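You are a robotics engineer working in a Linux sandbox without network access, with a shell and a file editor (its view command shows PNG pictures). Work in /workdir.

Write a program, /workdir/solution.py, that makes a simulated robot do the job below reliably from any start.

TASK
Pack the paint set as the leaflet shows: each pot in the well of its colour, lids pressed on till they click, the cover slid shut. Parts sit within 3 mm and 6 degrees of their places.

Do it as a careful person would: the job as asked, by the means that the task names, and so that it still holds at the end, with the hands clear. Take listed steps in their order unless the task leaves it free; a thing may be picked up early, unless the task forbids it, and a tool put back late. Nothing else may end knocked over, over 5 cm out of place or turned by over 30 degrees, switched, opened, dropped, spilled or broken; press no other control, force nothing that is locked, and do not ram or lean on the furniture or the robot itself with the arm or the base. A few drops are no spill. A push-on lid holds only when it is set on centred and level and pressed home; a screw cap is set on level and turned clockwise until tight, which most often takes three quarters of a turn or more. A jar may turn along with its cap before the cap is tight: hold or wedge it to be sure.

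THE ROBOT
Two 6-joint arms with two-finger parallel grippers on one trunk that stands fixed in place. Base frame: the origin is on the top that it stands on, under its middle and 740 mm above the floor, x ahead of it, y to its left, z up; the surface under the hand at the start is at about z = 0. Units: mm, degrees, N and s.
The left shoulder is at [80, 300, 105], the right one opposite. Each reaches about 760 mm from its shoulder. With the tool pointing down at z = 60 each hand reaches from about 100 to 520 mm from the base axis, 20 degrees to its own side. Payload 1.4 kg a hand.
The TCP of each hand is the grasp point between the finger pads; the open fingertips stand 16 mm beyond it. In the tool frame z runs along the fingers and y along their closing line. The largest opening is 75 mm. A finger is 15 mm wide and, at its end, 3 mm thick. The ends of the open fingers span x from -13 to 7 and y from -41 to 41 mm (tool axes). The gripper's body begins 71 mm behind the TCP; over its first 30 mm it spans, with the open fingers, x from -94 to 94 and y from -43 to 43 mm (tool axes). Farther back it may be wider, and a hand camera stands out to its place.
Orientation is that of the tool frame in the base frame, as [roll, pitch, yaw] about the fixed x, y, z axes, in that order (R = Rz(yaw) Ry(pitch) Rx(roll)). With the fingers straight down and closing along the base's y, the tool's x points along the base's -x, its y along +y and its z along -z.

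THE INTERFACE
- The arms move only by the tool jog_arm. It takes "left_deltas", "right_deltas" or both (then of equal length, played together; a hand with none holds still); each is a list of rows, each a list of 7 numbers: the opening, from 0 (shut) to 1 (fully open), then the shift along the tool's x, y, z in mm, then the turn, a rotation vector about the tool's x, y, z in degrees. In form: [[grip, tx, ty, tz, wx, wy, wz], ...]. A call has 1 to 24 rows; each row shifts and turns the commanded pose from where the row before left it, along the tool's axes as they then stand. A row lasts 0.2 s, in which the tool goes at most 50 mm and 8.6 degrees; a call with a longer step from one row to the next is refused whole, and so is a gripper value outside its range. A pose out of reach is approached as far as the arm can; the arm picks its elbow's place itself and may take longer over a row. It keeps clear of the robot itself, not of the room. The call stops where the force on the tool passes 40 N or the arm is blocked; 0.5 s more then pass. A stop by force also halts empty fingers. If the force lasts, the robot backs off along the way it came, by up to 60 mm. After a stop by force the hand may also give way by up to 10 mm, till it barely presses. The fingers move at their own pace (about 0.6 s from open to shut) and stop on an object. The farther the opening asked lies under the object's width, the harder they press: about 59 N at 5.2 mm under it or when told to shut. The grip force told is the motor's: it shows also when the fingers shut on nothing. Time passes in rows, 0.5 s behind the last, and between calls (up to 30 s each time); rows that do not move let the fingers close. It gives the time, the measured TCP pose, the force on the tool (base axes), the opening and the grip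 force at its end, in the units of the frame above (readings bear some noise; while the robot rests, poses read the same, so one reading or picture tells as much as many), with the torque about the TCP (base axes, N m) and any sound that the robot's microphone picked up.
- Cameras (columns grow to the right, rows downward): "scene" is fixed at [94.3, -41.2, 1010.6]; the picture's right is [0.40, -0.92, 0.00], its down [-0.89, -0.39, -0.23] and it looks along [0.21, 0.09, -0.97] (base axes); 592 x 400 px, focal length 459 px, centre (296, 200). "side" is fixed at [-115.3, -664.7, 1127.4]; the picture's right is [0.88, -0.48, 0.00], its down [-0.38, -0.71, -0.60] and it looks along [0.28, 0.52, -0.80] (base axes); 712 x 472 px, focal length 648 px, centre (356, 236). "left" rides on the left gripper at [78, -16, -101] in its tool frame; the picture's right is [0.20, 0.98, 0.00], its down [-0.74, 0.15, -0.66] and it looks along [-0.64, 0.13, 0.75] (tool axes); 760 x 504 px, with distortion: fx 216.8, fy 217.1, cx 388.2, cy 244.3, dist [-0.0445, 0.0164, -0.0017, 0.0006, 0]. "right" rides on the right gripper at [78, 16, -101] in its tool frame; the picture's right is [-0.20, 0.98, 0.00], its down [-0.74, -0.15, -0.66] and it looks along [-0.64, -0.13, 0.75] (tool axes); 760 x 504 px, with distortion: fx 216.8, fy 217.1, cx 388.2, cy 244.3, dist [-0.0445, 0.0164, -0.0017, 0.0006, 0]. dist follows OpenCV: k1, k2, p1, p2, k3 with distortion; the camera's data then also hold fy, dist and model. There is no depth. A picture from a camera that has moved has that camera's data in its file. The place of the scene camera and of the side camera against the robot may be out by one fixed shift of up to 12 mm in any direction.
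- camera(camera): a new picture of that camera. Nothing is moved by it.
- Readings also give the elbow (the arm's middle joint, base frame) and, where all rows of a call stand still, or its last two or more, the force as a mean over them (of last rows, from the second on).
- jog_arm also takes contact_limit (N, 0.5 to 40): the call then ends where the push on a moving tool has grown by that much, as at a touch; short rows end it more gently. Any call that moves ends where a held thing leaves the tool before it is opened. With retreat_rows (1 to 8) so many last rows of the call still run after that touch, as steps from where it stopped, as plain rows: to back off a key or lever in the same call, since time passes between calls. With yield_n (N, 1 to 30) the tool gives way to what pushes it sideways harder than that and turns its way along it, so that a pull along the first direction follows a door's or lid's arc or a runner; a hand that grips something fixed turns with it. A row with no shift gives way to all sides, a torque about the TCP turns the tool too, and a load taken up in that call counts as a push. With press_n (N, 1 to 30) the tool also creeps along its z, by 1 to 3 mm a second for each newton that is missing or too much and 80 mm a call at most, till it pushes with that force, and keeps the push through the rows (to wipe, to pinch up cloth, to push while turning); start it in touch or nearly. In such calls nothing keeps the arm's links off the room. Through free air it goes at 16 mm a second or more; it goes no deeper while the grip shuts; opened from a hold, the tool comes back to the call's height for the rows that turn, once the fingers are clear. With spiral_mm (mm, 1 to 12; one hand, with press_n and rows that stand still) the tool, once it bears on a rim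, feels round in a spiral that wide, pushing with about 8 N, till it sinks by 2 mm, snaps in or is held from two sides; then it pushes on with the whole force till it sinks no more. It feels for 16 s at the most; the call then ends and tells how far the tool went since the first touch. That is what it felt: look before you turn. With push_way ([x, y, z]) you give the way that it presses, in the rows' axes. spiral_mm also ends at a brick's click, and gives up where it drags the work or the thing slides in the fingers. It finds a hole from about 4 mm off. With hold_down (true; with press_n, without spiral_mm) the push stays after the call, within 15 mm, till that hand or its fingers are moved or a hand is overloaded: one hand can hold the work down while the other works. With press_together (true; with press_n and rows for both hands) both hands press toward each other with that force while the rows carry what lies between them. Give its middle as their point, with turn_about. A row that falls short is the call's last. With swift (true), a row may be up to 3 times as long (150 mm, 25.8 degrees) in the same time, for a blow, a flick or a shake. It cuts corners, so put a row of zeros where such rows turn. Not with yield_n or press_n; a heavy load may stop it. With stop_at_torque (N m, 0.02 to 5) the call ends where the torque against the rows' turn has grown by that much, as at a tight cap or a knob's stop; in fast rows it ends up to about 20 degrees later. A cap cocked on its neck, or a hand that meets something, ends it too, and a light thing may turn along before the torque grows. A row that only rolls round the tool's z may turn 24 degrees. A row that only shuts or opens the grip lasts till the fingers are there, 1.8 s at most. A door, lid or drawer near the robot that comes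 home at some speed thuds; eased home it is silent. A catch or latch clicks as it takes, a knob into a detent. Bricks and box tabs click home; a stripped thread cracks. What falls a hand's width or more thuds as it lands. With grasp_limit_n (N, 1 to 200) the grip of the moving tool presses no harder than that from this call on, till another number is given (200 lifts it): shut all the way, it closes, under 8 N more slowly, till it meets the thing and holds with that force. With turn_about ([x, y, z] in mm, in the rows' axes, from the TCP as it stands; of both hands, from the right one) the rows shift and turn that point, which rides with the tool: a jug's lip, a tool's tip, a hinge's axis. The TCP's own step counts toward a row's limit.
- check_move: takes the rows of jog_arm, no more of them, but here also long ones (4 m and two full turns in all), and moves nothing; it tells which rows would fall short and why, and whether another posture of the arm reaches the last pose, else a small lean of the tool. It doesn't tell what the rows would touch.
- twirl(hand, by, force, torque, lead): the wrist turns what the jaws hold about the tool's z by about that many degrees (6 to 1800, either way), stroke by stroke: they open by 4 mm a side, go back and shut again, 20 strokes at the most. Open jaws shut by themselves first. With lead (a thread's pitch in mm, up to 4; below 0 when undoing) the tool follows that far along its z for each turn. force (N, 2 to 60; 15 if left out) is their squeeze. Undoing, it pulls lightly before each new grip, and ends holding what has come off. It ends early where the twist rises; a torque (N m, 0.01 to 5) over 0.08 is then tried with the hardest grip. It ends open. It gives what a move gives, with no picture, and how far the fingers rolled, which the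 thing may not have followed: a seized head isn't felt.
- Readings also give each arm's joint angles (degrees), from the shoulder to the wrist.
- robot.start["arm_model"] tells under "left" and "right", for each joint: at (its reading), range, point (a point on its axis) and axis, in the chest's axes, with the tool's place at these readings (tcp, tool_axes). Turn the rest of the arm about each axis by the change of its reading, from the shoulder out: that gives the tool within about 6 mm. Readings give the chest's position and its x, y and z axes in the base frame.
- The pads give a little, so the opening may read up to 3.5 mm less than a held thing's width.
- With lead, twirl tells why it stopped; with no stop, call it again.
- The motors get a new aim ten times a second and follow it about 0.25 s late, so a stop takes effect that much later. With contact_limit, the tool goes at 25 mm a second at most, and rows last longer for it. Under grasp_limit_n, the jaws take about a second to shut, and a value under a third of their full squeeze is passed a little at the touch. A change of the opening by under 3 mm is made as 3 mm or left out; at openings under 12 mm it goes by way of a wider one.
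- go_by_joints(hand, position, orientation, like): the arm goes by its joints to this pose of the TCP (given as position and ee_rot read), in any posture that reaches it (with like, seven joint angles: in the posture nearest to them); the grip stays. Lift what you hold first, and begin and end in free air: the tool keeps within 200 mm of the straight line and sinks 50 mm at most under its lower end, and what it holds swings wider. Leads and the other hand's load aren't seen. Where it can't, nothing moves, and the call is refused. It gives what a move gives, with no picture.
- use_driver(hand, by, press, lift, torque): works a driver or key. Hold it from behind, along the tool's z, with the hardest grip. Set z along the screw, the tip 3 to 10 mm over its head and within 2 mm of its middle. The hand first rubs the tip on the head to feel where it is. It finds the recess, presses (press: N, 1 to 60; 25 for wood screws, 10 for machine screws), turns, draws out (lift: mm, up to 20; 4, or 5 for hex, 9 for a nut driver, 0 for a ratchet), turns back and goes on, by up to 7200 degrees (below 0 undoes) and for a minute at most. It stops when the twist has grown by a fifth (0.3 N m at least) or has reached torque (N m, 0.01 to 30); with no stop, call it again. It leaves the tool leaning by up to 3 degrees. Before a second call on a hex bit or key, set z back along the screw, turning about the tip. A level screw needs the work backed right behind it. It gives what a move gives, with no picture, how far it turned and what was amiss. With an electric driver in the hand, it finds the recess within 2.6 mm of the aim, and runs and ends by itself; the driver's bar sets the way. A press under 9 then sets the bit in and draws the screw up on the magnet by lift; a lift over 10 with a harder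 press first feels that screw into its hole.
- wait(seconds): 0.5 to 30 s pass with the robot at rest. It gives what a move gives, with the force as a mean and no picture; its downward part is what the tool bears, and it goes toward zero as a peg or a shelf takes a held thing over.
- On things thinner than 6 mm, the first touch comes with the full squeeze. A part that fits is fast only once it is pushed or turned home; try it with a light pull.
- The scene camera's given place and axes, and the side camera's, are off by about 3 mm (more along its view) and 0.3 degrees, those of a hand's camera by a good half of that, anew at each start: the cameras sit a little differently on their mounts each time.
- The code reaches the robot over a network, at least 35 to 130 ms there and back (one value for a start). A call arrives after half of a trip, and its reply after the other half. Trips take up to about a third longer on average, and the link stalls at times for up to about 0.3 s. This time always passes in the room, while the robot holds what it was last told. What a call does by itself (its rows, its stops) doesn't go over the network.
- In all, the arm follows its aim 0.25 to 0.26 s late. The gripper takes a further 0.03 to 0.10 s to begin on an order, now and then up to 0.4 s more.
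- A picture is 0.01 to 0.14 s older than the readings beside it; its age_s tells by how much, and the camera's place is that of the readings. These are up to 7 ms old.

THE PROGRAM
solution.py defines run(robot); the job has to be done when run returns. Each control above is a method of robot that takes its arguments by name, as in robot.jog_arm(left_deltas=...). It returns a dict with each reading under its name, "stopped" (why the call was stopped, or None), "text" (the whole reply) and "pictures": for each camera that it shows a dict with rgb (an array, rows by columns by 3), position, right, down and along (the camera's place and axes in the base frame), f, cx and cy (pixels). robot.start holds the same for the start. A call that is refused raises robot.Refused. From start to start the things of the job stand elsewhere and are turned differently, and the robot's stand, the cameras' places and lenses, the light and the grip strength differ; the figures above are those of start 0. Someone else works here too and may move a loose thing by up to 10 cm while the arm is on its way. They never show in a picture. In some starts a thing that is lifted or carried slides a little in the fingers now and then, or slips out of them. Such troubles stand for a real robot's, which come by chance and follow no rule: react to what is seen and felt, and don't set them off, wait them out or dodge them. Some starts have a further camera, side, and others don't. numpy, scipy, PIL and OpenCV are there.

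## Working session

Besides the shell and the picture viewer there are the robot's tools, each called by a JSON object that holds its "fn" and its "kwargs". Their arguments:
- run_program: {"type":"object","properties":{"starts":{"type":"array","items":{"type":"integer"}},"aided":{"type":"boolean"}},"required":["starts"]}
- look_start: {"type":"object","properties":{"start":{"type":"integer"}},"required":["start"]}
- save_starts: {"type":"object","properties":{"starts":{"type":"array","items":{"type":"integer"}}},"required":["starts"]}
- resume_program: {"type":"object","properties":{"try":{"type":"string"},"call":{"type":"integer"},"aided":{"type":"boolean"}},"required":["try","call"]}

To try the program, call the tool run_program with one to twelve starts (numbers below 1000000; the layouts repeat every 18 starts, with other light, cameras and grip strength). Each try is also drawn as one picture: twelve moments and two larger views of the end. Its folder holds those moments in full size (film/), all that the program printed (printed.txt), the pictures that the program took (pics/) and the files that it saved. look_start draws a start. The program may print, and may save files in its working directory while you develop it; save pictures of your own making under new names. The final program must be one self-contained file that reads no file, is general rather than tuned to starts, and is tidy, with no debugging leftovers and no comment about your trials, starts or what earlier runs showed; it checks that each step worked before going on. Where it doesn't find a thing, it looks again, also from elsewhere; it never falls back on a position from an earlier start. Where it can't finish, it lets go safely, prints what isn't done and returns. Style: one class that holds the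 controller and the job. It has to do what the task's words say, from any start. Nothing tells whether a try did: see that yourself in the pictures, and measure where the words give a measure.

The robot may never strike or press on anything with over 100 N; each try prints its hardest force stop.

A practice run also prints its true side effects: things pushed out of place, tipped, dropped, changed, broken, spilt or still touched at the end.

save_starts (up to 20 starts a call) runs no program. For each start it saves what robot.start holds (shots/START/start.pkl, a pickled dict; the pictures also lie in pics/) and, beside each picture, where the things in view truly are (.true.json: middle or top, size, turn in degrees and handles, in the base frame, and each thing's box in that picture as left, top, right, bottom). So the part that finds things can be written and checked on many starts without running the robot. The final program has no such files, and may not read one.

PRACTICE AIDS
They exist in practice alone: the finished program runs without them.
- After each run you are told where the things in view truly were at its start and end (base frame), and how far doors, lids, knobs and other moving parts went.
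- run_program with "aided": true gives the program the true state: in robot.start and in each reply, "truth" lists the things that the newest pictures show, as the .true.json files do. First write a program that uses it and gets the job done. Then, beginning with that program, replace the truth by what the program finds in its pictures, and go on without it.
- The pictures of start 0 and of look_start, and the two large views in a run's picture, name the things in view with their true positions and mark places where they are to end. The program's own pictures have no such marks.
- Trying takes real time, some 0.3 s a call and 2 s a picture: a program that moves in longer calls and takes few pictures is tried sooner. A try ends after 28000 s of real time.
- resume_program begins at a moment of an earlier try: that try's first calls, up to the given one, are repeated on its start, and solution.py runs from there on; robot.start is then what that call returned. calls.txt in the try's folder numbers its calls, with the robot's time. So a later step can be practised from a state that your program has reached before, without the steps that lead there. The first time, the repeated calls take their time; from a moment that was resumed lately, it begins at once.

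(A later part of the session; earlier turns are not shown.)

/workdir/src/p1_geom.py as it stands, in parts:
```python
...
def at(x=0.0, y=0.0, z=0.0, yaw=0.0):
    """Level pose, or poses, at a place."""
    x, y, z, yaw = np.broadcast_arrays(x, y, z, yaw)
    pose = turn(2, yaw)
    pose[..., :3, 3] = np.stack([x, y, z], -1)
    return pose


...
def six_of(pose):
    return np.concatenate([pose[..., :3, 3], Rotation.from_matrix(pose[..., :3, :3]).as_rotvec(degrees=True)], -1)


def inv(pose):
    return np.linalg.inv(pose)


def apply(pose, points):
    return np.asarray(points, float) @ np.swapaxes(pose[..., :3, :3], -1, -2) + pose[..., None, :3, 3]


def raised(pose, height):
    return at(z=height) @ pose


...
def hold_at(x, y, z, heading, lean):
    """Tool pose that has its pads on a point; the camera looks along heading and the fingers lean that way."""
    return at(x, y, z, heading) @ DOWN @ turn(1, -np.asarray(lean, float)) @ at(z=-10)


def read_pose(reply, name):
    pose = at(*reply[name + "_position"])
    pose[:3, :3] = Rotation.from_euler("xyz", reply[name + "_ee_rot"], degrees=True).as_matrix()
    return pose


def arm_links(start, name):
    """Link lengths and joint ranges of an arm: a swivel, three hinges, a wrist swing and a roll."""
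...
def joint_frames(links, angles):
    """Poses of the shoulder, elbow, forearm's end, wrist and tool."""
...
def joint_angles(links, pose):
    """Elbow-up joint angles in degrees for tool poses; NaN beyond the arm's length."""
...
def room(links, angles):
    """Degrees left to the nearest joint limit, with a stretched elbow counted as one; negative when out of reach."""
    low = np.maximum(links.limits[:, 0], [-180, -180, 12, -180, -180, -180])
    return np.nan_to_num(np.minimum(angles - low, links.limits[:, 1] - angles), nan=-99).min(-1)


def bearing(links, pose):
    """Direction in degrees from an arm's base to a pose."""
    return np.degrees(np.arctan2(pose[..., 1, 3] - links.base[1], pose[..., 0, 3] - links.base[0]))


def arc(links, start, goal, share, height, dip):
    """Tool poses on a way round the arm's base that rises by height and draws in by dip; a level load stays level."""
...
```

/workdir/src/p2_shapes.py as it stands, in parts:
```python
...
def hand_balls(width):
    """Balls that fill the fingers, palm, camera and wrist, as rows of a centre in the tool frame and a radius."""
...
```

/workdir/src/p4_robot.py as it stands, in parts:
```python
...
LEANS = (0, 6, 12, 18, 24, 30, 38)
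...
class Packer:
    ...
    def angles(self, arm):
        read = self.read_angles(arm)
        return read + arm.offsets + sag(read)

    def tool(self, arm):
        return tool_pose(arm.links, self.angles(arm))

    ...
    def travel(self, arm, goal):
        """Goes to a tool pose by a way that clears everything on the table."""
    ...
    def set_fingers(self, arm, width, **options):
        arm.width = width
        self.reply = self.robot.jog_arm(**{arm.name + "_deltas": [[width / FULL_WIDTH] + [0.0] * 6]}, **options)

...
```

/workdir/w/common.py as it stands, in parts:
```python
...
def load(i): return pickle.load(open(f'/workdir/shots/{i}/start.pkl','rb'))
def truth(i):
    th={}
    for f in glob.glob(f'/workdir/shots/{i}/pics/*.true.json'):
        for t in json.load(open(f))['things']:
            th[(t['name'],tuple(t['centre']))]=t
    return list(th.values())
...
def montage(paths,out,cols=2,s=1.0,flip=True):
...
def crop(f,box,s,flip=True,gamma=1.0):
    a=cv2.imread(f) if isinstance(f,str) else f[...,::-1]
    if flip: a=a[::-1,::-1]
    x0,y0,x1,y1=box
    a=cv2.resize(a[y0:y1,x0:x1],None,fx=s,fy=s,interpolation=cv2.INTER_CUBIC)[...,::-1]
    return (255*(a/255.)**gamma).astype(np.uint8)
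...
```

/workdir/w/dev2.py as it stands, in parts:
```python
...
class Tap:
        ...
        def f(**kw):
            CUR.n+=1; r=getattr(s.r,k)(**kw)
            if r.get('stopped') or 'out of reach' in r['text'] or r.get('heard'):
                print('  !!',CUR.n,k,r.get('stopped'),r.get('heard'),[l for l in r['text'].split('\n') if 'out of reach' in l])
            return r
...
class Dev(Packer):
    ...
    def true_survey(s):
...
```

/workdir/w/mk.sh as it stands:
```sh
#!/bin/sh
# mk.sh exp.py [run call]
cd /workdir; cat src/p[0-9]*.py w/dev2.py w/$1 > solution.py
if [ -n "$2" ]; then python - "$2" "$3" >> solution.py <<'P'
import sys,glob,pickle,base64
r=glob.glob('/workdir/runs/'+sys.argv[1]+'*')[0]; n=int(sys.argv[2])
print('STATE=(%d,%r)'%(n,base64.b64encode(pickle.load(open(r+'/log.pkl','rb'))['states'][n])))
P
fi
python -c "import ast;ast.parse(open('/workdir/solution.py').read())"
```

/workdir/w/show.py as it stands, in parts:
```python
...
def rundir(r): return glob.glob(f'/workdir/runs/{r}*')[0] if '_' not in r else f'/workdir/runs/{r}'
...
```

{"fn": "resume_program", "kwargs": {"try": "017_start0", "call": 238, "aided": true}}

```text
start 0: the program ran to its end; ended at 556 s after 115 calls; force stops 0; side effects: paints lid is still touched; picture: runs/018_start0/film.png
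truly, at the start (base frame, mm): paint case middle [318.0, 82.0, 26.0], turned -85.0 degrees; long divider middle [300.0, 312.0, 14.0], turned 0.0 degrees; short divider middle [300.0, 277.0, 14.0], turned 0.0 degrees; short divider middle [300.0, 242.0, 14.0], turned 0.0 degrees; short divider middle [300.0, 207.0, 14.0], turned 0.0 degrees; paint pot middle [446.0, -49.0, 16.0], turned 110.0 degrees; paint pot middle [462.0, 154.0, 16.0], turned 57.0 degrees; paint pot middle [353.0, -139.0, 16.0], turned 165.0 degrees; paint pot middle [113.0, 81.0, 16.0], turned 134.0 degrees; chunky brush middle [263.0, -71.0, 6.0], turned 15.0 degrees; sliding cover middle [267.0, -298.0, 10.0], turned -83.0 degrees; pot lid middle [448.0, 254.0, 6.0], turned 48.0 degrees; pot lid middle [59.0, -71.0, 6.0], turned -174.0 degrees; pot lid middle [225.0, -152.0, 6.0], turned 53.0 degrees; pot lid middle [128.0, 14.0, 6.0], turned 124.0 degrees; umbrella piece middle [363.0, -506.0, 141.0], turned -70.0 degrees
truly, at the end (base frame, mm): paint case middle [324.0, 80.0, 26.0], turned -85.0 degrees; long divider middle [308.0, 79.0, 21.0], turned -85.0 degrees; short divider middle [320.0, 123.0, 21.0], turned 5.0 degrees; short divider middle [324.0, 81.0, 21.0], turned 5.0 degrees; short divider middle [327.0, 38.0, 21.0], turned 5.0 degrees; paint pot middle [338.0, 147.0, 20.0], turned 168.0 degrees; paint pot middle [342.0, 104.0, 20.0], turned -3.0 degrees; paint pot middle [345.0, 62.0, 20.0], turned -133.0 degrees; paint pot middle [349.0, 19.0, 20.0], turned 126.0 degrees; chunky brush middle [287.0, 78.0, 29.0], turned -85.0 degrees; sliding cover middle [267.0, -298.0, 10.0], turned -83.0 degrees; pot lid middle [352.0, 16.0, 70.0], turned -24.0 degrees; pot lid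 middle [59.0, -71.0, 6.0], turned -174.0 degrees; pot lid middle [225.0, -152.0, 6.0], turned 53.0 degrees; pot lid middle [128.0, 14.0, 6.0], turned 124.0 degrees; large raindrop piece middle [247.0, -505.0, 141.0], turned -105.0 degrees
pot 0 tilt 13 off (0, 0) [ 3.2  2.2 17. ] on [ 0.6  1.8  7.2  0.7 -0.3 -0.1] [2.3, -1.7, 7.1]
pot 0 tilt 13 off (1.5, 0) [ 4.7  1.8 17.2] on [ 2.5  2.3  7.3  1.1 -0.8  0. ] [1.3, -2.8, 6.3]
pot 0 tilt 13 off (-1.5, 0) [ 1.8  2.2 16.8] on [-2.   1.1  1.6  0.6 -0.1 -0.1] [3.3, -2.2, 4.4]
pot 0 tilt 13 off (0, 1.5) [ 3.8  2.6 17.4] on [ 1.9  3.8  7.   0.9 -0.6  0. ] [1.5, -2.2, 6.4]
pot 0 tilt 13 off (0, -2) [ 3.4 -0.9 17.7] on [ 2.  -0.7  7.1  1.  -0.2 -0.1] [1.4, -1.8, 6.4]
pot 1 tilt -13 off (0, 0) [-1.6  2.1 15.6] on [ 1.8  0.1  1.2  0.  -0.5  0.2] [-3.3, 2.7, 2.4]
pot 1 tilt -13 off (1.5, 0) [-1.4  1.9 16.5] on [ 1.7  0.1  1.   0.1 -0.1  0.3] [-3.6, 2.4, 0.8]
pot 1 tilt -13 off (-1.5, 0) [-3.8  1.9 16.9] on [-1.4  0.8  6.2  0.3 -0.4  0.4] [-3.5, 2.8, 4.3]
pot 1 tilt -13 off (0, 1.5) [-2.6  3.4 16.6] on [-0.9  2.9  6.4  0.7 -0.1  0.5] [-3.7, 4.3, 4.4]
pot 1 tilt -13 off (0, -2) [-3.1  0.6 16.2] on [ 2.1  0.1  0.9  0.3 -0.6  0.3] [-3.4, 2.8, 2.8]
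pot 2 tilt 13 off (0, 0) [ 4.2  2.6 17. ] on [ 3.   3.9  7.7  1.2 -0.9  0.1] [2.9, -2.1, 5.4]
pot 2 tilt 13 off (1.5, 0) [ 5.8  2.7 18.9] on [ 4.5  3.6  7.8  1.  -1.2  0.1] [2.3, -3.0, 6.6]
pot 2 tilt 13 off (-1.5, 0) [ 2.8  3.3 17.1] on [ 1.7  3.6  7.7  1.1 -1.3 -0. ] [3.0, -3.5, 5.6]
pot 2 tilt 13 off (0, 1.5) [ 3.8  4.1 17.9] on [ 4.   5.2  7.8  1.1 -1.4  0.1] [2.5, -2.9, 5.2]
pot 2 tilt 13 off (0, -2) [ 3.3  1.5 16.7] on [ 2.5  2.1  7.7  0.9 -0.9 -0. ] [1.1, -2.3, 5.8]
pot 3 tilt -13 off (0, 0) [-2.3  2.4 15.3] on [-1.   2.4  6.2  0.8 -0.3  0.6] [-2.6, 4.5, 3.2]
pot 3 tilt -13 off (1.5, 0) [-1.4  2.8 15.3] on [ 1.2  2.2  6.9  0.6 -0.1  0.2] [-5.7, 7.5, 3.0]
pot 3 tilt -13 off (-1.5, 0) [-4.6  3.7 15.9] on [-2.5  2.   6.8  0.4 -0.1  0.4] [-1.8, 1.8, 4.9]
pot 3 tilt -13 off (0, 1.5) [-4.   3.2 15.1] on [-0.7  3.8  6.5  0.7 -0.4  0.6] [-3.8, 4.3, 3.6]
pot 3 tilt -13 off (0, -2) [-3.4  1.  15.8] on [ 1.7  0.1  1.   0.3 -0.7  0.4] [-3.4, 3.4, 1.2]
pot 3 tilt 13 off (0, 0) [ 3.3  4.3 19. ] on [-1.2  2.2  2.2  0.3  0.1 -0.1] [2.5, -3.1, 3.2]
pot 3 tilt 13 off (1.5, 0) [ 6.   2.3 18.7] on [-0.5  1.7  2.4  0.4  0.4 -0.1] [5.3, -6.1, 4.8]
pot 3 tilt 13 off (-1.5, 0) [ 3.1  3.  19.4] on [-1.8  2.1  1.7  0.2  0.2 -0.1] [4.1, -6.0, 4.0]
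pot 3 tilt 13 off (0, 1.5) [ 4.3  3.6 19.3] on [ 1.8  3.4  7.5  0.8 -0.7  0.1] [5.0, -6.2, 5.6]
pot 3 tilt 13 off (0, -2) [ 3.6  1.6 18.6] on [-0.9  1.   2.3  0.7  0.   0.1] [2.0, -3.0, 2.7]
real 349.6655592918396
```

```bash
cd /workdir/w && cat > l3.py <<'E'
from show import *
import pickle
FR=np.array([0.25, 0.8, 0.65, 0.5, 0.45, 0.5])
st=load(0)
for r in sys.argv[1:]:
    D=pickle.load(open(rundir(r)+'/log.pkl','rb'))
    for h in('left','right'):
        lk=arm_links(st,h); E=[];P=[]
        for m in D['moves']:
            if m['h']!=h or abs(m['r'][h+'_force'][2])>5: continue
            t=read_pose(m['r'],h); E.append(joint_angles(lk,m['cmd'])-joint_angles(lk,t)); P.append(m['cmd'][:3,3]-t[:3,3])
        if len(E)<8: continue
        E=np.array(E); 
        for part in np.array_split(E,max(1,len(E)//30)):
            res=part-FR*np.sign(part-(np.percentile(part,85,0)+np.percentile(part,15,0))/2)
            print(r,h,len(part),'mid',(np.percentile(part,85,0)+np.percentile(part,15,0))/2,'half',(np.percentile(part,85,0)-np.percentile(part,15,0))/2)
E
python l3.py 013 014_start18 014_start19 014_start22 017 018; python - <<'E'
import pickle,numpy as np
for i in (0,1,2,3):
    s=pickle.load(open(f'/workdir/shots/{i}/start.pkl','rb')); print(s['left_position'],s['left_ee_rot'],s['right_position'],s['right_ee_rot'])
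E
```

```text
013 left 31 mid [-0.1  -0.1  -0.22  0.36  0.21  0.15] half [0.21 0.83 0.84 0.66 0.23 0.2 ]
013 left 31 mid [-0.15 -0.23 -0.09  0.31 -0.22  0.06] half [0.19 0.72 0.69 0.58 0.34 0.39]
013 right 20 mid [ 0.06  0.3  -0.28  0.05 -0.12  0.06] half [0.11 0.7  0.77 0.73 0.44 0.25]
014_start18 left 53 mid [ 0.06 -0.05 -0.15  0.15  0.04 -0.1 ] half [0.27 0.69 0.67 0.55 0.51 0.47]
014_start18 right 53 mid [-0.02 -0.04 -0.44  0.24 -0.05  0.05] half [0.25 0.87 0.78 0.67 0.6  0.44]
014_start19 left 49 mid [-0.03  0.03 -0.31  0.13 -0.04  0.07] half [0.25 0.92 0.66 0.65 0.55 0.55]
014_start19 right 30 mid [ 0.05 -0.06  0.04 -0.12 -0.1  -0.  ] half [0.25 0.74 0.63 0.76 0.53 0.53]
014_start19 right 30 mid [ 0.14 -0.04 -0.05 -0.12 -0.07 -0.23] half [0.2  0.7  0.74 0.8  0.48 0.34]
014_start22 left 52 mid [-0.08 -0.14 -0.16  0.2  -0.08  0.02] half [0.36 0.8  0.76 0.62 0.67 0.53]
014_start22 right 54 mid [ 0.09  0.   -0.39  0.17  0.01 -0.11] half [0.22 0.88 0.8  0.71 0.52 0.48]
017 left 37 mid [ 0.12 -0.16  0.18 -0.09 -0.04 -0.11] half [0.32 0.89 0.81 0.6  0.57 0.44]
017 left 37 mid [ 0.22 -0.2   0.41 -0.19 -0.15 -0.39] half [0.26 0.91 0.97 0.86 0.49 0.31]
018 left 38 mid [-0.1  -0.31 -0.21  0.61 -0.16  0.02] half [0.25 0.92 0.57 0.59 0.47 0.33]
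018 left 37 mid [-0.17 -0.28  0.17  0.13 -0.34  0.14] half [0.26 1.03 0.79 0.89 0.5  0.31]
[397.5, 294.8, 116.1] [-179.4, -0.5, 180.0] [398.6, -294.5, 120.7] [179.3, -1.2, 179.9]
[398.6, 294.5, 105.0] [-179.3, -0.3, -179.8] [398.9, -294.8, 120.6] [179.2, -1.1, -179.5]
[396.3, 295.3, 115.5] [-179.5, -0.9, -179.9] [398.3, -294.8, 120.8] [179.4, -1.3, 179.9]
[394.7, 294.7, 117.9] [-179.4, -1.3, -179.9] [396.5, -295.8, 122.9] [179.6, -1.6, 179.7]
```

```bash
cd /workdir/w && python - <<'E'
from lib import *
for i in range(18):
    T=truth(i); L=[t for t in T if t['name']=='long divider']; c=[t for t in T if t['name']=='paint case'][0]; s=load(i)
    print(i,L[0]['centre'][1] if L else None,c['centre'][:2],c['yaw'],list(s['pictures']),s['left_position'],s['right_position'], sorted({t['name'] for t in T}-{'paint case','long divider','short divider','paint pot','pot lid','chunky brush','sliding cover'}))
montage([f'/workdir/shots/{i}/pics/000_{c}.png' for i,c in ((6,'side'),(6,'scene'),(3,'side'),(3,'scene'))],'m.png',2,1.25,False)
E
```

```text
0 312.0 [318.0, 82.0] -85.0 ['scene', 'right', 'left', 'side'] [397.5, 294.8, 116.1] [398.6, -294.5, 120.7] ['umbrella piece']
1 112.0 [405.0, -131.0] -76.0 ['scene', 'right', 'left', 'side'] [398.6, 294.5, 105.0] [398.9, -294.8, 120.6] ['roof plate']
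2 212.0 [321.0, -56.0] 92.0 ['scene', 'right', 'left', 'side'] [396.3, 295.3, 115.5] [398.3, -294.8, 120.8] ['roof plate']
3 312.0 [353.0, 33.0] -12.0 ['scene', 'right', 'left', 'side'] [394.7, 294.7, 117.9] [396.5, -295.8, 122.9] ['umbrella piece']
4 312.0 [391.0, 25.0] -154.0 ['scene', 'right', 'left', 'side'] [398.8, 294.1, 114.9] [397.6, -295.1, 121.1] ['umbrella piece']
5 212.0 [392.0, -42.0] 7.0 ['scene', 'right', 'left', 'side'] [398.7, 294.0, 116.1] [397.8, -295.3, 127.7] ['roof plate']
6 -38.0 [288.0, -302.0] -91.0 ['scene', 'right', 'left', 'side'] [398.0, 294.5, 117.6] [190.1, -630.3, 118.5] ['night light base']
7 -88.0 [296.0, -389.0] -88.0 ['scene', 'right', 'left', 'side'] [397.6, 294.1, 113.7] [399.4, -295.2, 120.1] ['night light base']
8 212.0 [286.0, -56.0] -101.0 ['scene', 'right', 'left', 'side'] [394.4, 295.1, 119.4] [398.5, -294.6, 120.9] ['roof plate']
9 212.0 [293.0, -87.0] -91.0 ['scene', 'right', 'left', 'side'] [398.5, 294.8, 114.6] [399.9, -294.2, 120.0] ['roof plate']
10 212.0 [365.0, -35.0] -104.0 ['scene', 'right', 'left', 'side'] [399.2, 294.3, 116.6] [399.1, -294.5, 120.6] ['roof plate']
11 112.0 [308.0, -130.0] -92.0 ['scene', 'right', 'left', 'side'] [398.9, 295.0, 116.5] [397.9, -294.4, 121.9] ['roof plate']
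12 312.0 [298.0, 76.0] -84.0 ['scene', 'right', 'left', 'side'] [397.0, 295.3, 115.2] [398.2, -294.6, 120.5] ['umbrella piece']
13 312.0 [349.0, 104.0] -179.0 ['scene', 'right', 'left', 'side'] [393.9, 295.3, 116.0] [398.9, -294.6, 120.3] ['umbrella piece']
14 12.0 [296.0, -247.0] -89.0 ['scene', 'right', 'left', 'side'] [397.2, 295.0, 114.9] [189.2, -630.5, 117.0] ['roof plate']
15 312.0 [369.0, 61.0] -179.0 ['scene', 'right', 'left', 'side'] [397.4, 295.1, 114.6] [399.5, -295.0, 120.2] ['umbrella piece']
16 212.0 [299.0, -30.0] -88.0 ['scene', 'right', 'left', 'side'] [394.7, 294.8, 109.0] [398.8, -294.9, 122.3] ['roof plate']
17 -88.0 [341.0, -384.0] 106.0 ['scene', 'right', 'left', 'side'] [397.8, 294.6, 115.7] [190.8, -630.1, 117.9] ['night light base']
```

View /workdir/w/m.png

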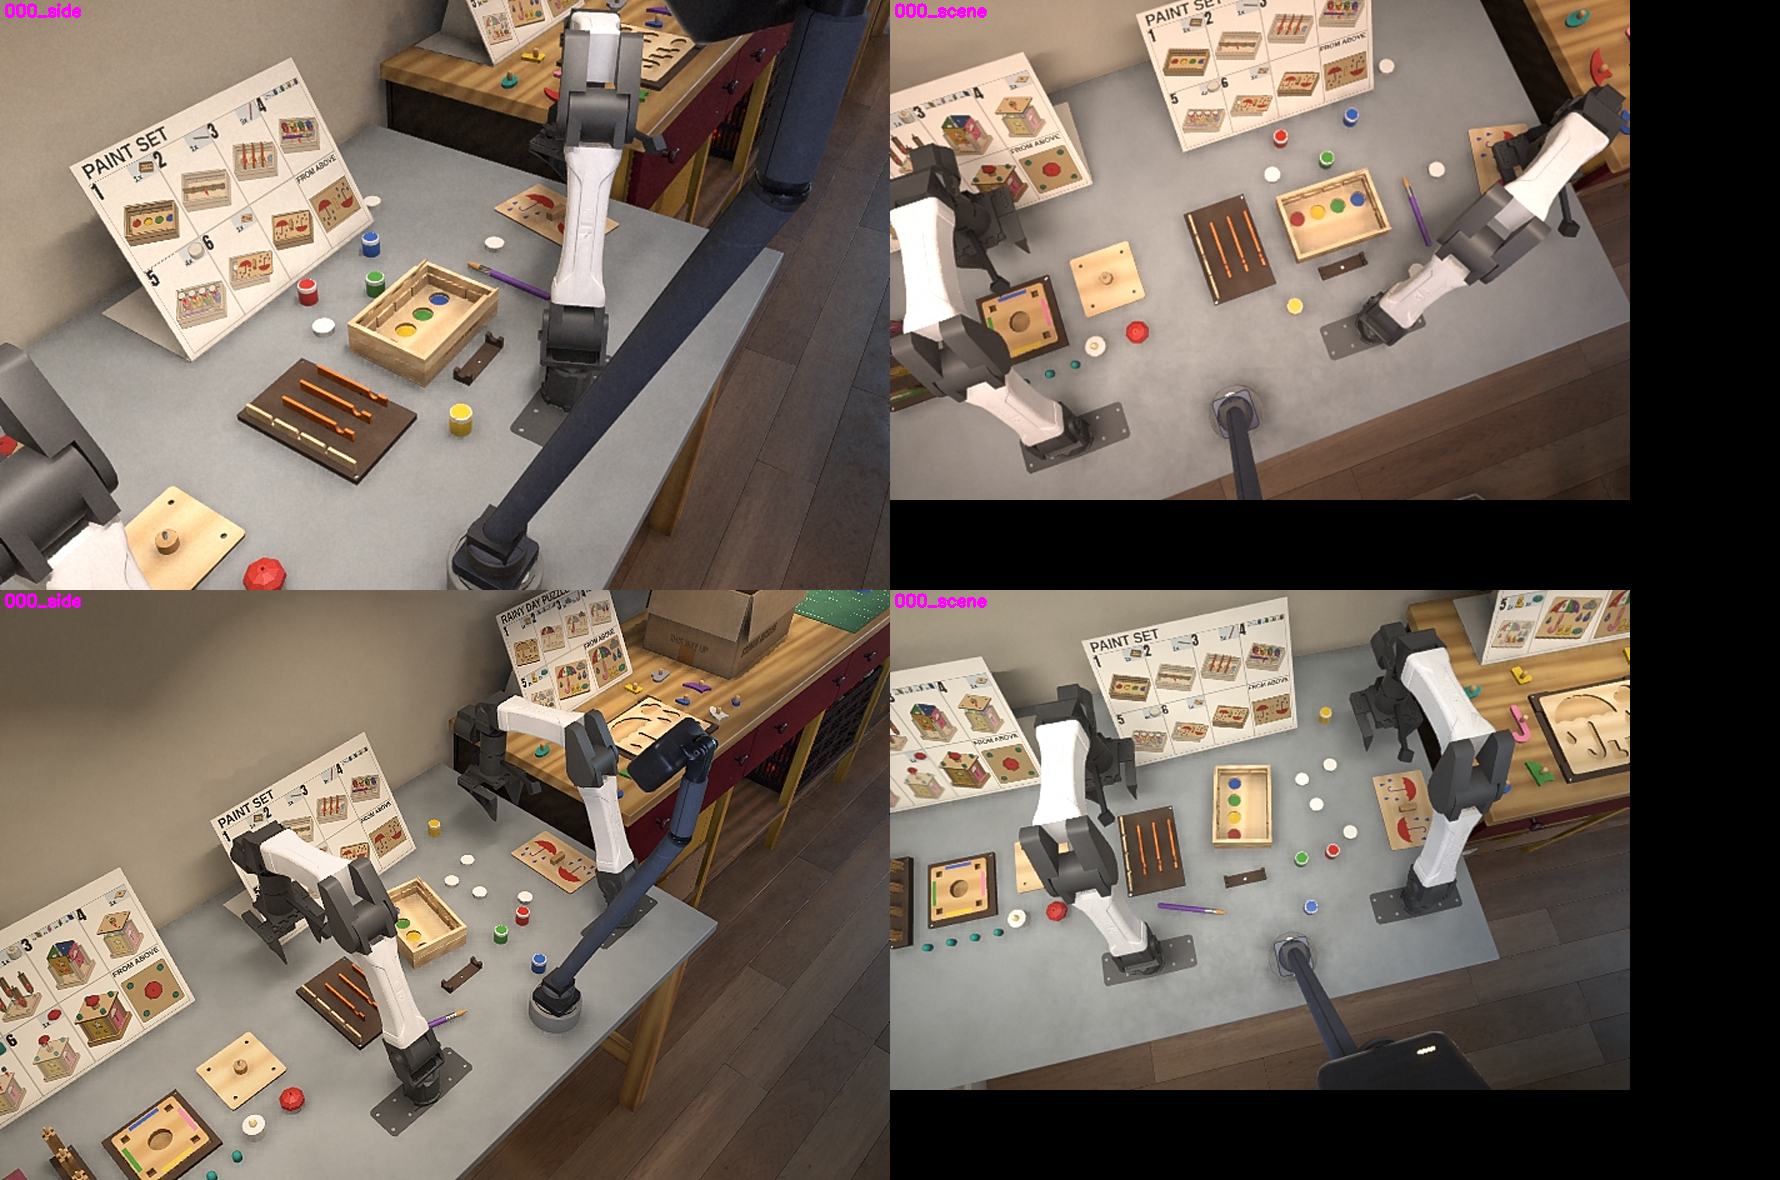

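```bash
cd /workdir/w && cat > t2.py <<'E'
from lib import *
def ray(p,u):
    d=p['along']+p['right']*(u[0]-p['cx'])/p['f']+p['down']*(u[1]-p['cy'])/p['f']; return np.array(p['position'],float),d/np.linalg.norm(d)
def P(i): 
    return {k:{a:(np.array(b,float) if a in('along','right','down','position') else b) for a,b in v.items()} for k,v in load(i)['pictures'].items()}
def tri(i,a,b,oy):
    p=P(i); R=[ray(p['side'],(a[0]/1.25,(a[1]-oy)/1.25)),ray(p['scene'],((b[0]-890)/1.25,(b[1]-oy)/1.25))]
    A=sum(np.eye(3)-np.outer(d,d) for o,d in R); return np.linalg.solve(A,sum((np.eye(3)-np.outer(d,d))@o for o,d in R))
def flat(i,b,oy,z=0):
    o,d=ray(P(i)['scene'],((b[0]-890)/1.25,(b[1]-oy)/1.25)); return o+d*(z-o[2])/d[2]
print('3 TL',tri(3,(211,822),(1082,641),590),'TR',tri(3,(362,733),(1286,597),590),'BR',tri(3,(415,850),(1297,727),590),'BL',flat(3,(1134,763),590))
print('6 BL',tri(6,(191,360),(1183,151),0),'BR',tri(6,(373,222),(1373,88),0))
print('3 other leaflet TR',tri(3,(121,868),(986,657),590),'BR',tri(3,(194,1000),(1040,770),590))
print('3 knob',tri(3,(291,1098),(1056,910),590),'base',tri(3,(163,1140),(962,887),590),'plate',tri(3,(241,1066),(1040,868),590))
print('3 pole foot',tri(3,(555,1000),(1293,955),590),'side table corner',tri(3,(452,722),(1408,603),590),'rest',tri(3,(461,973),(1245,879),590))
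print('6 rest',tri(6,(478,360),(1342,265),0),'plate',[flat(6,b,0) for b in((1320,322),(1329,359),(1427,331))],[flat(6,b,0) for b in((1122,402),(1130,436),(1029,473))])
ims=[]
for i in (7,17):
    ims+= [f'/workdir/shots/{i}/pics/000_scene.png']
montage(ims+[crop('/workdir/shots/7/pics/000_left.png',(0,0,760,504),.8),crop('/workdir/shots/17/pics/000_side.png',(0,0,712,472),.83,False)],'m.png',2,1.2,False)
E
python t2.py
```

```text
3 TL [672.07 279.84 267.98] TR [ 704.73 -145.86  258.19] BR [ 550.96 -154.62   -7.89] BL [541.17 270.94   0.  ]
6 BL [528.11 -76.06  17.11] BR [ 528.24 -499.32   10.23]
3 other leaflet TR [681.62 471.64 262.6 ] BR [535.98 481.69  20.96]
3 knob [205.04 481.    20.78] base [301.64 683.64  15.51] plate [309.68 506.06  32.37]
3 pole foot [-0.44 -4.61 40.18] side table corner [ 749.39 -478.37  120.03] rest [186.37  60.86  19.51]
6 rest [ 195.29 -297.37   11.04] plate [array([ 105.11, -217.43,    0.  ]), array([  32.58, -208.08,    0.  ]), array([  17.5 , -407.79,    0.  ])] [array([ 91.87, 192.47,   0.  ]), array([ 27.29, 196.6 ,   0.  ]), array([ 28.25, 393.05,   0.  ])]
```

View /workdir/w/m.png

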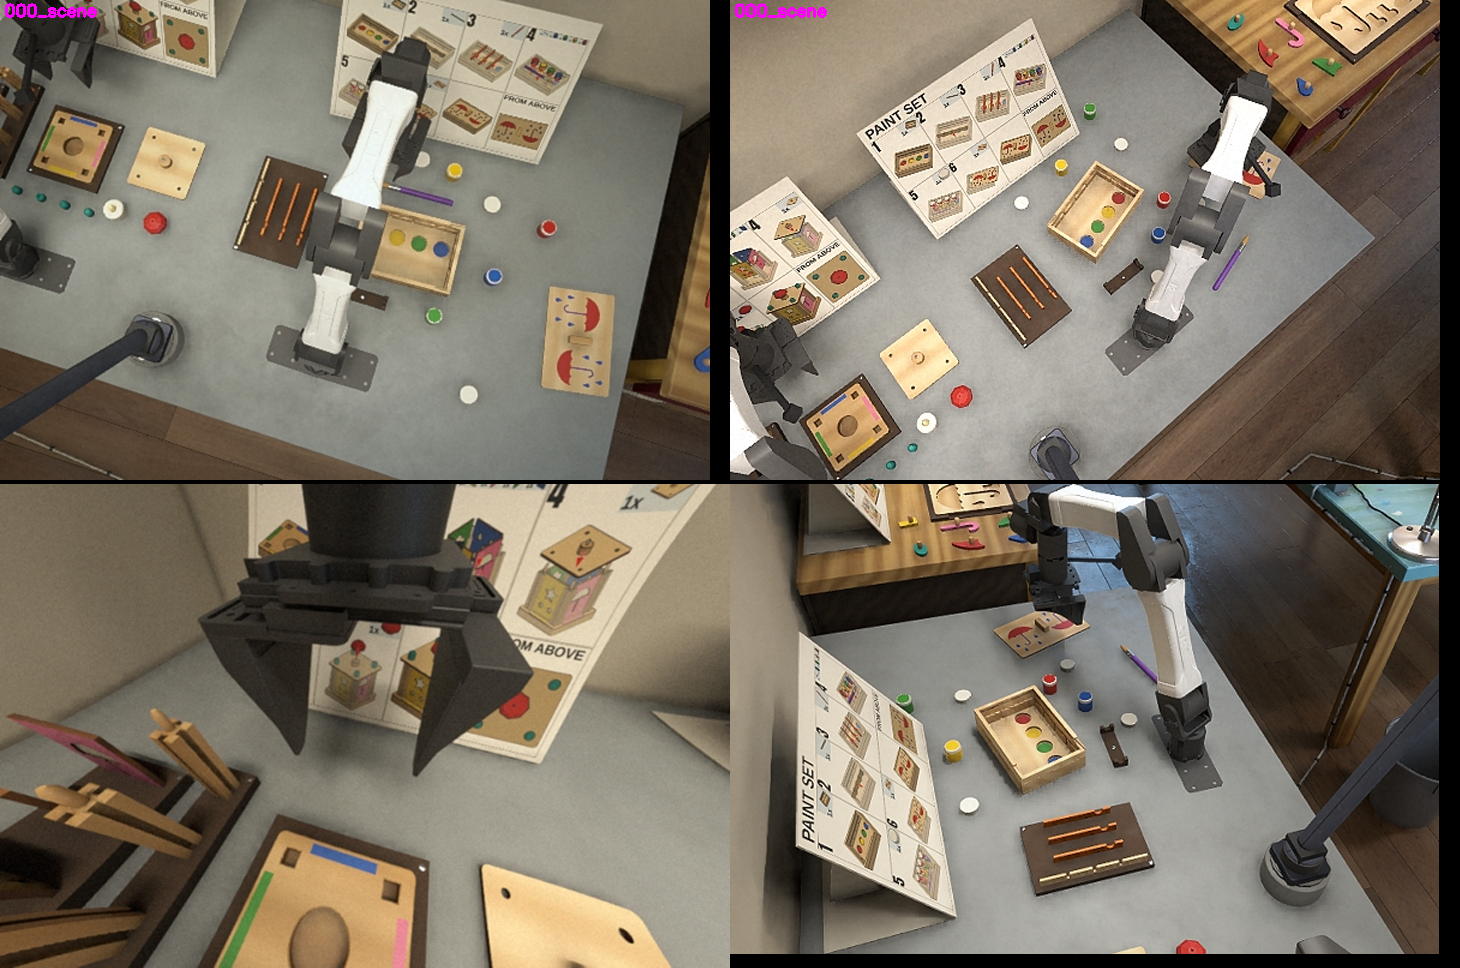

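```bash
cd /workdir/w && cat > exp16.py <<'E'
def main(s):
    rng=np.random.default_rng(1); out=[]; R=s.robot.r
    arm=s.arms[1]; lk=arm.links; L=s.arms[0]
    s.travel(L,at(*L.links.base,0,60)@hold_at(170,0,230,0,30)); print(s.tool(L)[:3,3],s.angles(L))
    s.travel(arm,hold_at(260,-200,150,20,10))
    while len(out)<420:
        k=len(out)%2
        p=(rng.uniform(-20,170),rng.uniform(-130,60)) if k else lk.base+rng.uniform(60,190)*np.array([np.cos(a:=rng.uniform(-1.6,1.6)),np.sin(a)])
        g=hold_at(*p,rng.choice([10,25,80]),bearing(lk,at(*p))+rng.uniform(-110,110),rng.choice(LEANS))
        if room(lk,joint_angles(lk,g))<4: continue
        ps=arc(lk,arm.command,raised(g,40),np.linspace(0,1,8),0,0); ps=np.concatenate([ps,[g]])
        rows=[[1.,*x] for x in six_of(inv(ps[:-1])@ps[1:]).tolist()]
        try: t=R.check_move(right_deltas=rows)['text']
        except R.Refused as e: t='REF '+str(e)
        out.append((g,t))
    pickle.dump(out,open('chk.pkl','wb'))
    for g,t in out[:6]: print(g[:3,3],t[:500])
E
./mk.sh exp16.py
```

```text
(no output)
```

{"fn": "run_program", "kwargs": {"starts": [9], "aided": true}}

```text
start 9: the program ran to its end; ended at 0 s after 0 calls; force stops 0; side effects: none; picture: runs/019_start9/film.png
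truly, at the start (base frame, mm): paint case middle [293.0, -87.0, 26.0], turned -91.0 degrees; long divider middle [300.0, 212.0, 14.0], turned 0.0 degrees; short divider middle [300.0, 177.0, 14.0], turned 0.0 degrees; short divider middle [300.0, 142.0, 14.0], turned 0.0 degrees; short divider middle [300.0, 107.0, 14.0], turned 0.0 degrees; paint pot middle [111.0, -25.0, 16.0], turned 14.0 degrees; paint pot middle [324.0, -258.0, 16.0], turned 109.0 degrees; paint pot middle [397.0, -219.0, 16.0], turned -114.0 degrees; paint pot middle [153.0, 44.0, 16.0], turned 166.0 degrees; chunky brush middle [449.0, 78.0, 6.0], turned -76.0 degrees; sliding cover middle [243.0, -443.0, 10.0], turned -177.0 degrees; pot lid middle [409.0, -120.0, 6.0], turned -149.0 degrees; pot lid middle [58.0, -153.0, 6.0], turned 119.0 degrees; pot lid middle [455.0, -291.0, 6.0], turned -112.0 degrees; pot lid middle [134.0, -124.0, 6.0], turned -34.0 degrees; roof plate middle [325.0, 405.0, 15.0], turned -90.0 degrees
truly, at the end (base frame, mm): paint case middle [293.0, -87.0, 26.0], turned -91.0 degrees; long divider middle [300.0, 212.0, 14.0], turned 0.0 degrees; short divider middle [300.0, 177.0, 14.0], turned 0.0 degrees; short divider middle [300.0, 142.0, 14.0], turned 0.0 degrees; short divider middle [300.0, 107.0, 14.0], turned 0.0 degrees; paint pot middle [111.0, -25.0, 16.0], turned 14.0 degrees; paint pot middle [324.0, -258.0, 16.0], turned 109.0 degrees; paint pot middle [397.0, -219.0, 16.0], turned -114.0 degrees; paint pot middle [153.0, 44.0, 16.0], turned 166.0 degrees; chunky brush middle [449.0, 78.0, 6.0], turned -76.0 degrees; sliding cover middle [243.0, -443.0, 10.0], turned -177.0 degrees; pot lid middle [409.0, -120.0, 6.0], turned -149.0 degrees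; pot lid middle [58.0, -153.0, 6.0], turned 119.0 degrees; pot lid middle [455.0, -291.0, 6.0], turned -112.0 degrees; pot lid middle [134.0, -124.0, 6.0], turned -34.0 degrees; roof plate middle [325.0, 405.0, 15.0], turned -90.0 degrees
Traceback (most recent call last):
  File "solution.py", line 995, in run
    try: main(s)
         ~~~~^^^
  File "solution.py", line 1002, in main
    s.travel(L,at(*L.links.base,0,60)@hold_at(170,0,230,0,30)); print(s.tool(L)[:3,3],s.angles(L))
    ~~~~~~~~^^^^^^^^^^^^^^^^^^^^^^^^^^^^^^^^^^^^^^^^^^^^^^^^^^
  File "solution.py", line 700, in travel
    start, solids = self.tool(arm), self.obstacles()
                                    ~~~~~~~~~~~~~~^^
  File "solution.py", line 745, in obstacles
    things = [t for t in [self.case, self.rack] + self.parts if self.place_of(t) is not None
                                                                ~~~~~~~~~~~~~^^^
  File "solution.py", line 736, in place_of
    return thing.holder.pose @ thing.seat if thing.holder else thing.pose
           ~~~~~~~~~~~~~~~~~~^~~~~~~~~~~~
ValueError: matmul: Input operand 0 does not have enough dimensions (has 0, gufunc core with signature (n?,k),(k,m?)->(n?,m?) requires 1)
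real 0.031235456466674805
```

```bash
cd /workdir/w && sed -i 's/^    rng=np.random.default_rng(1); out=\[\]/    s.true_survey(); rng=np.random.default_rng(1); out=[]/' exp16.py && ./mk.sh exp16.py
```

```text
(no output)
```

{"fn": "run_program", "kwargs": {"starts": [9], "aided": true}}

```text
start 9: the program ran to its end; ended at 37 s after 422 calls; force stops 0; side effects: none; picture: runs/020_start9/film.png
truly, at the start (base frame, mm): paint case middle [293.0, -87.0, 26.0], turned -91.0 degrees; long divider middle [300.0, 212.0, 14.0], turned 0.0 degrees; short divider middle [300.0, 177.0, 14.0], turned 0.0 degrees; short divider middle [300.0, 142.0, 14.0], turned 0.0 degrees; short divider middle [300.0, 107.0, 14.0], turned 0.0 degrees; paint pot middle [111.0, -25.0, 16.0], turned 14.0 degrees; paint pot middle [324.0, -258.0, 16.0], turned 109.0 degrees; paint pot middle [397.0, -219.0, 16.0], turned -114.0 degrees; paint pot middle [153.0, 44.0, 16.0], turned 166.0 degrees; chunky brush middle [449.0, 78.0, 6.0], turned -76.0 degrees; sliding cover middle [243.0, -443.0, 10.0], turned -177.0 degrees; pot lid middle [409.0, -120.0, 6.0], turned -149.0 degrees; pot lid middle [58.0, -153.0, 6.0], turned 119.0 degrees; pot lid middle [455.0, -291.0, 6.0], turned -112.0 degrees; pot lid middle [134.0, -124.0, 6.0], turned -34.0 degrees; roof plate middle [325.0, 405.0, 15.0], turned -90.0 degrees
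truly, at the end (base frame, mm): paint case middle [293.0, -87.0, 26.0], turned -91.0 degrees; long divider middle [300.0, 212.0, 14.0], turned 0.0 degrees; short divider middle [300.0, 177.0, 14.0], turned 0.0 degrees; short divider middle [300.0, 142.0, 14.0], turned 0.0 degrees; short divider middle [300.0, 107.0, 14.0], turned 0.0 degrees; paint pot middle [111.0, -25.0, 16.0], turned 14.0 degrees; paint pot middle [324.0, -258.0, 16.0], turned 109.0 degrees; paint pot middle [397.0, -219.0, 16.0], turned -114.0 degrees; paint pot middle [153.0, 44.0, 16.0], turned 166.0 degrees; chunky brush middle [449.0, 78.0, 6.0], turned -76.0 degrees; sliding cover middle [243.0, -443.0, 10.0], turned -177.0 degrees; pot lid middle [409.0, -120.0, 6.0], turned -149.0 degrees; pot lid middle [58.0, -153.0, 6.0], turned 119.0 degrees; pot lid middle [455.0, -291.0, 6.0], turned -112.0 degrees; pot lid middle [134.0, -124.0, 6.0], turned -34.0 degrees; battery light middle [205.0, 460.0, 21.0], turned -90.0 degrees
[142.  442.4 240.4] [  59.8 -123.9   88.8    4.3    0.1   -0.6]
[  77.3 -174.6   19.9] right hand would fall short: row 7, 8 (row 7: the arm would meet the robot's body; short by 28.0 mm and 24.0 degrees; no clear posture reaches the last pose from here)
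[ 37.9 -54.4  18.7] right hand would fall short: row 7, 8 (row 7: the arm would meet the robot's body; short by 30.0 mm and 6.0 degrees; no clear posture reaches the last pose from here)
[  66.6 -426.4   88.7] right hand would fall short: row 7, 8 (row 7: the arm would meet the robot's body; short by 34.0 mm and 12.0 degrees; no clear posture reaches the last pose from here; it does with the tool turned by [29.0, 6.0, 0.0] degrees about the base axes)
[42.4 17.7 19.8] right hand would fall short: row 7, 8 (row 7: the arm would meet the robot's body; short by 44.0 mm and 8.0 degrees; no clear posture reaches the last pose from here)
[ 133.3 -322.7   89.9] right hand would fall short: row 7, 8 (row 7: the arm would meet the robot's body; short by 20.0 mm and 11.0 degrees; no clear posture reaches the last pose from here)
[125.7 -76.7  34.5] every row is in reach
real 68.50548195838928
```

```bash
cd /workdir/w && cat > t3.py <<'E'
from lib import *
import re,collections
D=pickle.load(open('../runs/020_start9/chk.pkl','rb')); lk=arm_links(load(9),'right')
G=np.array([g for g,t in D]); bad=np.array(['no clear' in t for g,t in D]); part=np.array(['fall short' in t for g,t in D])
print(collections.Counter(re.sub(r'[-\d.]+','',t)[:150] for g,t in D).most_common(8))
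B=hand_balls(75); W=apply(G,B[:,:3]); q=joint_angles(lk,G); F=joint_frames(lk,q)
pole=np.arange(len(D))%2==1
from scipy.optimize import differential_evolution
def dpole(x):
    px,r,rf,hf,slope=x
    d=np.hypot(W[...,0]-px+slope*W[...,2],W[...,1])-r-B[:,3]
    d2=np.maximum(np.hypot(W[...,0],W[...,1])-rf,W[...,2]-hf)-B[:,3]
    return np.minimum(d,d2).min(1)
def dbase(x):
    r,h,ru=x
    d=np.maximum(np.linalg.norm(W[...,:2]-lk.base,axis=-1)-r,W[...,2]-h)-B[:,3]
    U=F[0][:,None,:3,3]+np.linspace(0,1,10)[None,:,None]*(F[1][:,None,:3,3]-F[0][:,None,:3,3])
    d2=(np.linalg.norm(W[:,:,None]-U[:,None],axis=-1)-ru-B[:,3,None]).min(2)
    return np.minimum(d,d2).min(1)
for f,sel,bd in((dpole,pole,[(-40,40),(0,90),(20,100),(20,150),(0,.4)]),(dbase,~pole,[(20,110),(20,200),(0,70)])):
    loss=lambda x:np.logaddexp(0,np.where(bad,1,-1)[sel]*f(x)[sel]/2).sum()
    r=differential_evolution(loss,bd,seed=0,maxiter=25,popsize=10); d=f(r.x)
    print(f.__name__,r.x,r.fun,'bad',bad[sel].sum(),'worst bad',np.sort(d[sel&bad])[-8:],'worst good',np.sort(d[sel&~bad])[:8],'path only',np.sort(d[sel&~bad&part])[-8:])
    for k in np.flatnonzero(sel&bad&(d>4)): print('  ',G[k,:3,3],q[k].round(),d[k].round(1))
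print(lk)
E
python t3.py
```

```text
[('every row is in reach', 181), ("right hand would fall short: row ,  (row : the arm would meet the robot's body; short by  mm and  degrees; no clear posture reaches the last pose from", 84), ("right hand would fall short: row , ,  (row : the arm would meet the robot's body; short by  mm and  degrees; no clear posture reaches the last pose fr", 68), ("right hand would fall short: row  (row : the arm would meet the robot's body; short by  mm and  degrees; no clear posture reaches the last pose from h", 54), ("right hand would fall short: row , , ,  (row : the arm would meet the robot's body; short by  mm and  degrees; no clear posture reaches the last pose ", 20), ('right hand would fall short: row  (row : joint  at its end ( is at the shoulder); short by  mm and  degrees; another posture of the arm reaches the la', 4), ('right hand would fall short: row ,  (row : joint  at its end ( is at the shoulder); short by  mm and  degrees; no clear posture reaches the last pose ', 3), ("right hand would fall short: row , , , ,  (row : the arm would meet the robot's body; short by  mm and  degrees; no clear posture reaches the last pos", 2)]
dpole [21.19 32.6  60.26 64.73  0.33] 89.43555833182317 bad 99 worst bad [ 0.01  1.13  1.27  3.48  4.95 24.06 33.98 69.36] worst good [-11.3   -6.6   -4.66  -1.68  -1.27  -1.04   0.4    0.6 ] path only [1.01]
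   [  78.6  -108.65   34.51] [  84. -113.  129.  -34.    3.   10.] 24.1
   [39.23 10.39 88.66] [ 85. -82.  91.  -9.  30.  89.] 4.9
   [  99.63 -131.86   17.88] [  59. -132.  146.  -40.   28.   43.] 69.4
   [  93.95 -125.28   34.78] [  79. -110.  127.  -29.   -0.   -2.] 34.0
dbase [98.25 40.73 42.52] 72.2900749521595 bad 134 worst bad [ 0.81  1.99  3.1   5.62  6.81  8.64 10.55 12.53] worst good [-19.   -17.9  -15.32 -13.27  -7.4   -6.71  -1.42  -1.04] path only [-19.    23.31  30.82  30.82  31.12]
   [ 167.95 -308.04   90.  ] [ -21. -121.  121.   -0.   -0.  -44.] 5.6
   [  77.88 -465.69   18.66] [ -99. -113.  133.  -23.   30.   85.] 10.5
   [ 123.79 -457.28   18.66] [ -80. -125.  140.  -35.   23.   48.] 12.5
   [  72.93 -419.66   88.66] [-105. -133.  126.   -1.   29.   74.] 8.6
   [  96.14 -448.72   35.  ] [ -93. -116.  131.  -16.   -0.  -87.] 6.8
namespace(base=array([  59.9, -300.1]), shoulder=(np.float64(20.000999975001257), np.float64(105.0)), upper=np.float64(264.05135864070076), fore=np.float64(252.20366769735918), drop=np.float64(73.97300627617625), crank=array([ -44.01,   -0.05, -166.37]), limits=array([[-148.01,  172.99],
       [-178.  ,   28.  ],
       [ -11.76,  161.24],
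       [-164.24,   11.76],
       [ -88.  ,   88.  ],
       [-118.  ,  118.  ]]))
```

```bash
cd /workdir/w && cat > t4.py <<'E'
from lib import *
D=pickle.load(open('../runs/020_start9/chk.pkl','rb')); lk=arm_links(load(9),'right')
G=np.array([g for g,t in D]); bad=np.array(['no clear' in t for g,t in D])
B=hand_balls(75); W=apply(G,B[:,:3]); q=joint_angles(lk,G); F=joint_frames(lk,q)
grp=np.where(B[:,3]<15,0,np.where(B[:,3]>40,3,np.where(B[:,0]>40,2,1)))
from scipy.optimize import differential_evolution
U=F[0][:,None,:3,3]+np.linspace(0,1,8)[None,:,None]*(F[1][:,None,:3,3]-F[0][:,None,:3,3])
DU=(np.linalg.norm(W[:,:,None]-U[:,None],axis=-1)).min(2); RB=np.linalg.norm(W[...,:2]-lk.base,axis=-1); RP=np.hypot(W[...,0],W[...,1])
def dd(x):
    px,r,rf,hf,slope,rb,hb,ru,hp=x[:9]; R=B[:,3]+np.r_[0,x[9:12]][grp]
    return np.stack([np.hypot(W[...,0]-px+slope*W[...,2],W[...,1])-r-R,np.maximum(RP-rf,W[...,2]-hf)-R,np.maximum(RB-rb,W[...,2]-hb)-R,DU-ru-R,
      np.maximum(np.maximum(np.abs(W[...,0]-60)-40,np.abs(W[...,1]+300)-100),W[...,2]-hp)-R]).min(2)
loss=lambda x:np.log(1+np.logaddexp(0,np.where(bad,1,-1)*dd(x).min(0)/2)).sum()
r=differential_evolution(loss,[(-40,40),(0,90),(20,100),(20,150),(0,.4),(20,110),(20,200),(0,90),(-20,40),(-15,30),(-15,30),(-15,30)],seed=0,maxiter=60,popsize=8); d=dd(r.x); w=d.argmin(0); d=d.min(0)
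print(r.x,r.fun)
for k in range(5): print(k,(w==k).sum(),'bad',np.sort(d[bad&(w==k)])[-5:],'good',np.sort(d[~bad&(w==k)])[:5])
for i in range(18):
    print(i,[(t['name'][:3]+t['name'][-3:],t['centre'][:2]) for t in truth(i) if min(np.hypot(t['centre'][0]-60,abs(t['centre'][1])-300)-35,np.hypot(*t['centre'][:2]))<125 and t['name'] in('pot lid','paint pot','chunky brush','sliding cover')])
E
python t4.py
```

```text
[31.33 29.44 53.14 51.88  0.36 78.07 63.08 49.7  40.    6.73 -8.68 21.76] 29.65363621393963
0 119 bad [-4.19 -1.93  0.6   2.15  4.16] good [-5.6  -2.1   0.16  1.08  3.34]
1 69 bad [-5.45 -5.44 -5.04 -4.26 -3.46] good [ 1.38  2.45  5.44  6.23 11.8 ]
2 29 bad [-16.89  -1.15] good [-20.38   4.48   9.06  12.44  15.42]
3 170 bad [-2.1  -1.57 -1.54 -0.88 -0.14] good [-16.69 -16.4  -13.82 -11.77  -4.72]
4 33 bad [-2.93  0.23  0.34  4.19  8.34] good [ 3.82 13.48 17.7  19.7  21.1 ]
0 [('potlid', [59.0, -71.0])]
1 [('paipot', [198.0, -289.0]), ('paipot', [119.0, -156.0]), ('potlid', [145.0, -223.0])]
2 [('potlid', [98.0, -26.0])]
3 [('paipot', [93.0, -64.0]), ('chuush', [147.0, 190.0])]
4 [('chuush', [91.0, 177.0])]
5 [('potlid', [182.0, -257.0])]
6 [('paipot', [147.0, -170.0]), ('potlid', [131.0, -420.0])]
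7 []
8 [('potlid', [114.0, -205.0])]
9 [('paipot', [111.0, -25.0]), ('potlid', [58.0, -153.0])]
10 [('potlid', [172.0, -267.0]), ('potlid', [7.0, -112.0])]
11 [('paipot', [199.0, -341.0]), ('potlid', [130.0, -189.0]), ('potlid', [123.0, -2.0])]
12 [('paipot', [142.0, 193.0]), ('paipot', [52.0, 110.0]), ('potlid', [101.0, 13.0])]
13 [('paipot', [74.0, -83.0])]
14 [('paipot', [131.0, -401.0]), ('potlid', [141.0, -306.0]), ('potlid', [132.0, -184.0])]
15 []
16 [('paipot', [184.0, -347.0])]
17 [('potlid', [141.0, -395.0])]
```

```bash
cd /workdir/w && cat > exp16.py <<'E'
def main(s):
    s.true_survey(); rng=np.random.default_rng(2); out=[]; R=s.robot.r
    arm=s.arms[1]; lk=arm.links; L=s.arms[0]
    s.travel(L,at(*L.links.base,0,60)@hold_at(190,0,200,0,20))
    s.travel(arm,hold_at(260,-200,150,20,10)); s.set_fingers(arm,50)
    P=[(141,-306),(145,-223),(114,-205),(172,-267),(7,-112),(59,-71),(93,-64),(98,-26),(74,-83),(131,-401)]
    while len(out)<700:
        k=len(out)%4
        p=P[rng.integers(len(P))] if k==0 else (rng.uniform(0,130),rng.uniform(-120,20)) if k==1 else lk.base+rng.uniform(70,150)*np.array([np.cos(a:=rng.uniform(-1.3,1.3)),np.sin(a)])
        g=hold_at(*p,rng.choice([8,8,23,75]),bearing(lk,at(*p))+np.clip(rng.normal(0,50),-110,110),rng.choice([-40,-32,-24,-16,-8,0,12]))
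        if room(lk,joint_angles(lk,g))<4: continue
        ps=arc(lk,arm.command,raised(g,40),np.linspace(0,1,8),0,0); ps=np.concatenate([ps,[g]])
        rows=[[50/75,*x] for x in six_of(inv(ps[:-1])@ps[1:]).tolist()]
        try: t=R.check_move(right_deltas=rows)['text']
        except R.Refused as e: t='REF '+str(e)
        out.append((g,t))
    pickle.dump(out,open('chk.pkl','wb'))
E
./mk.sh exp16.py
```

```text
(no output)
```

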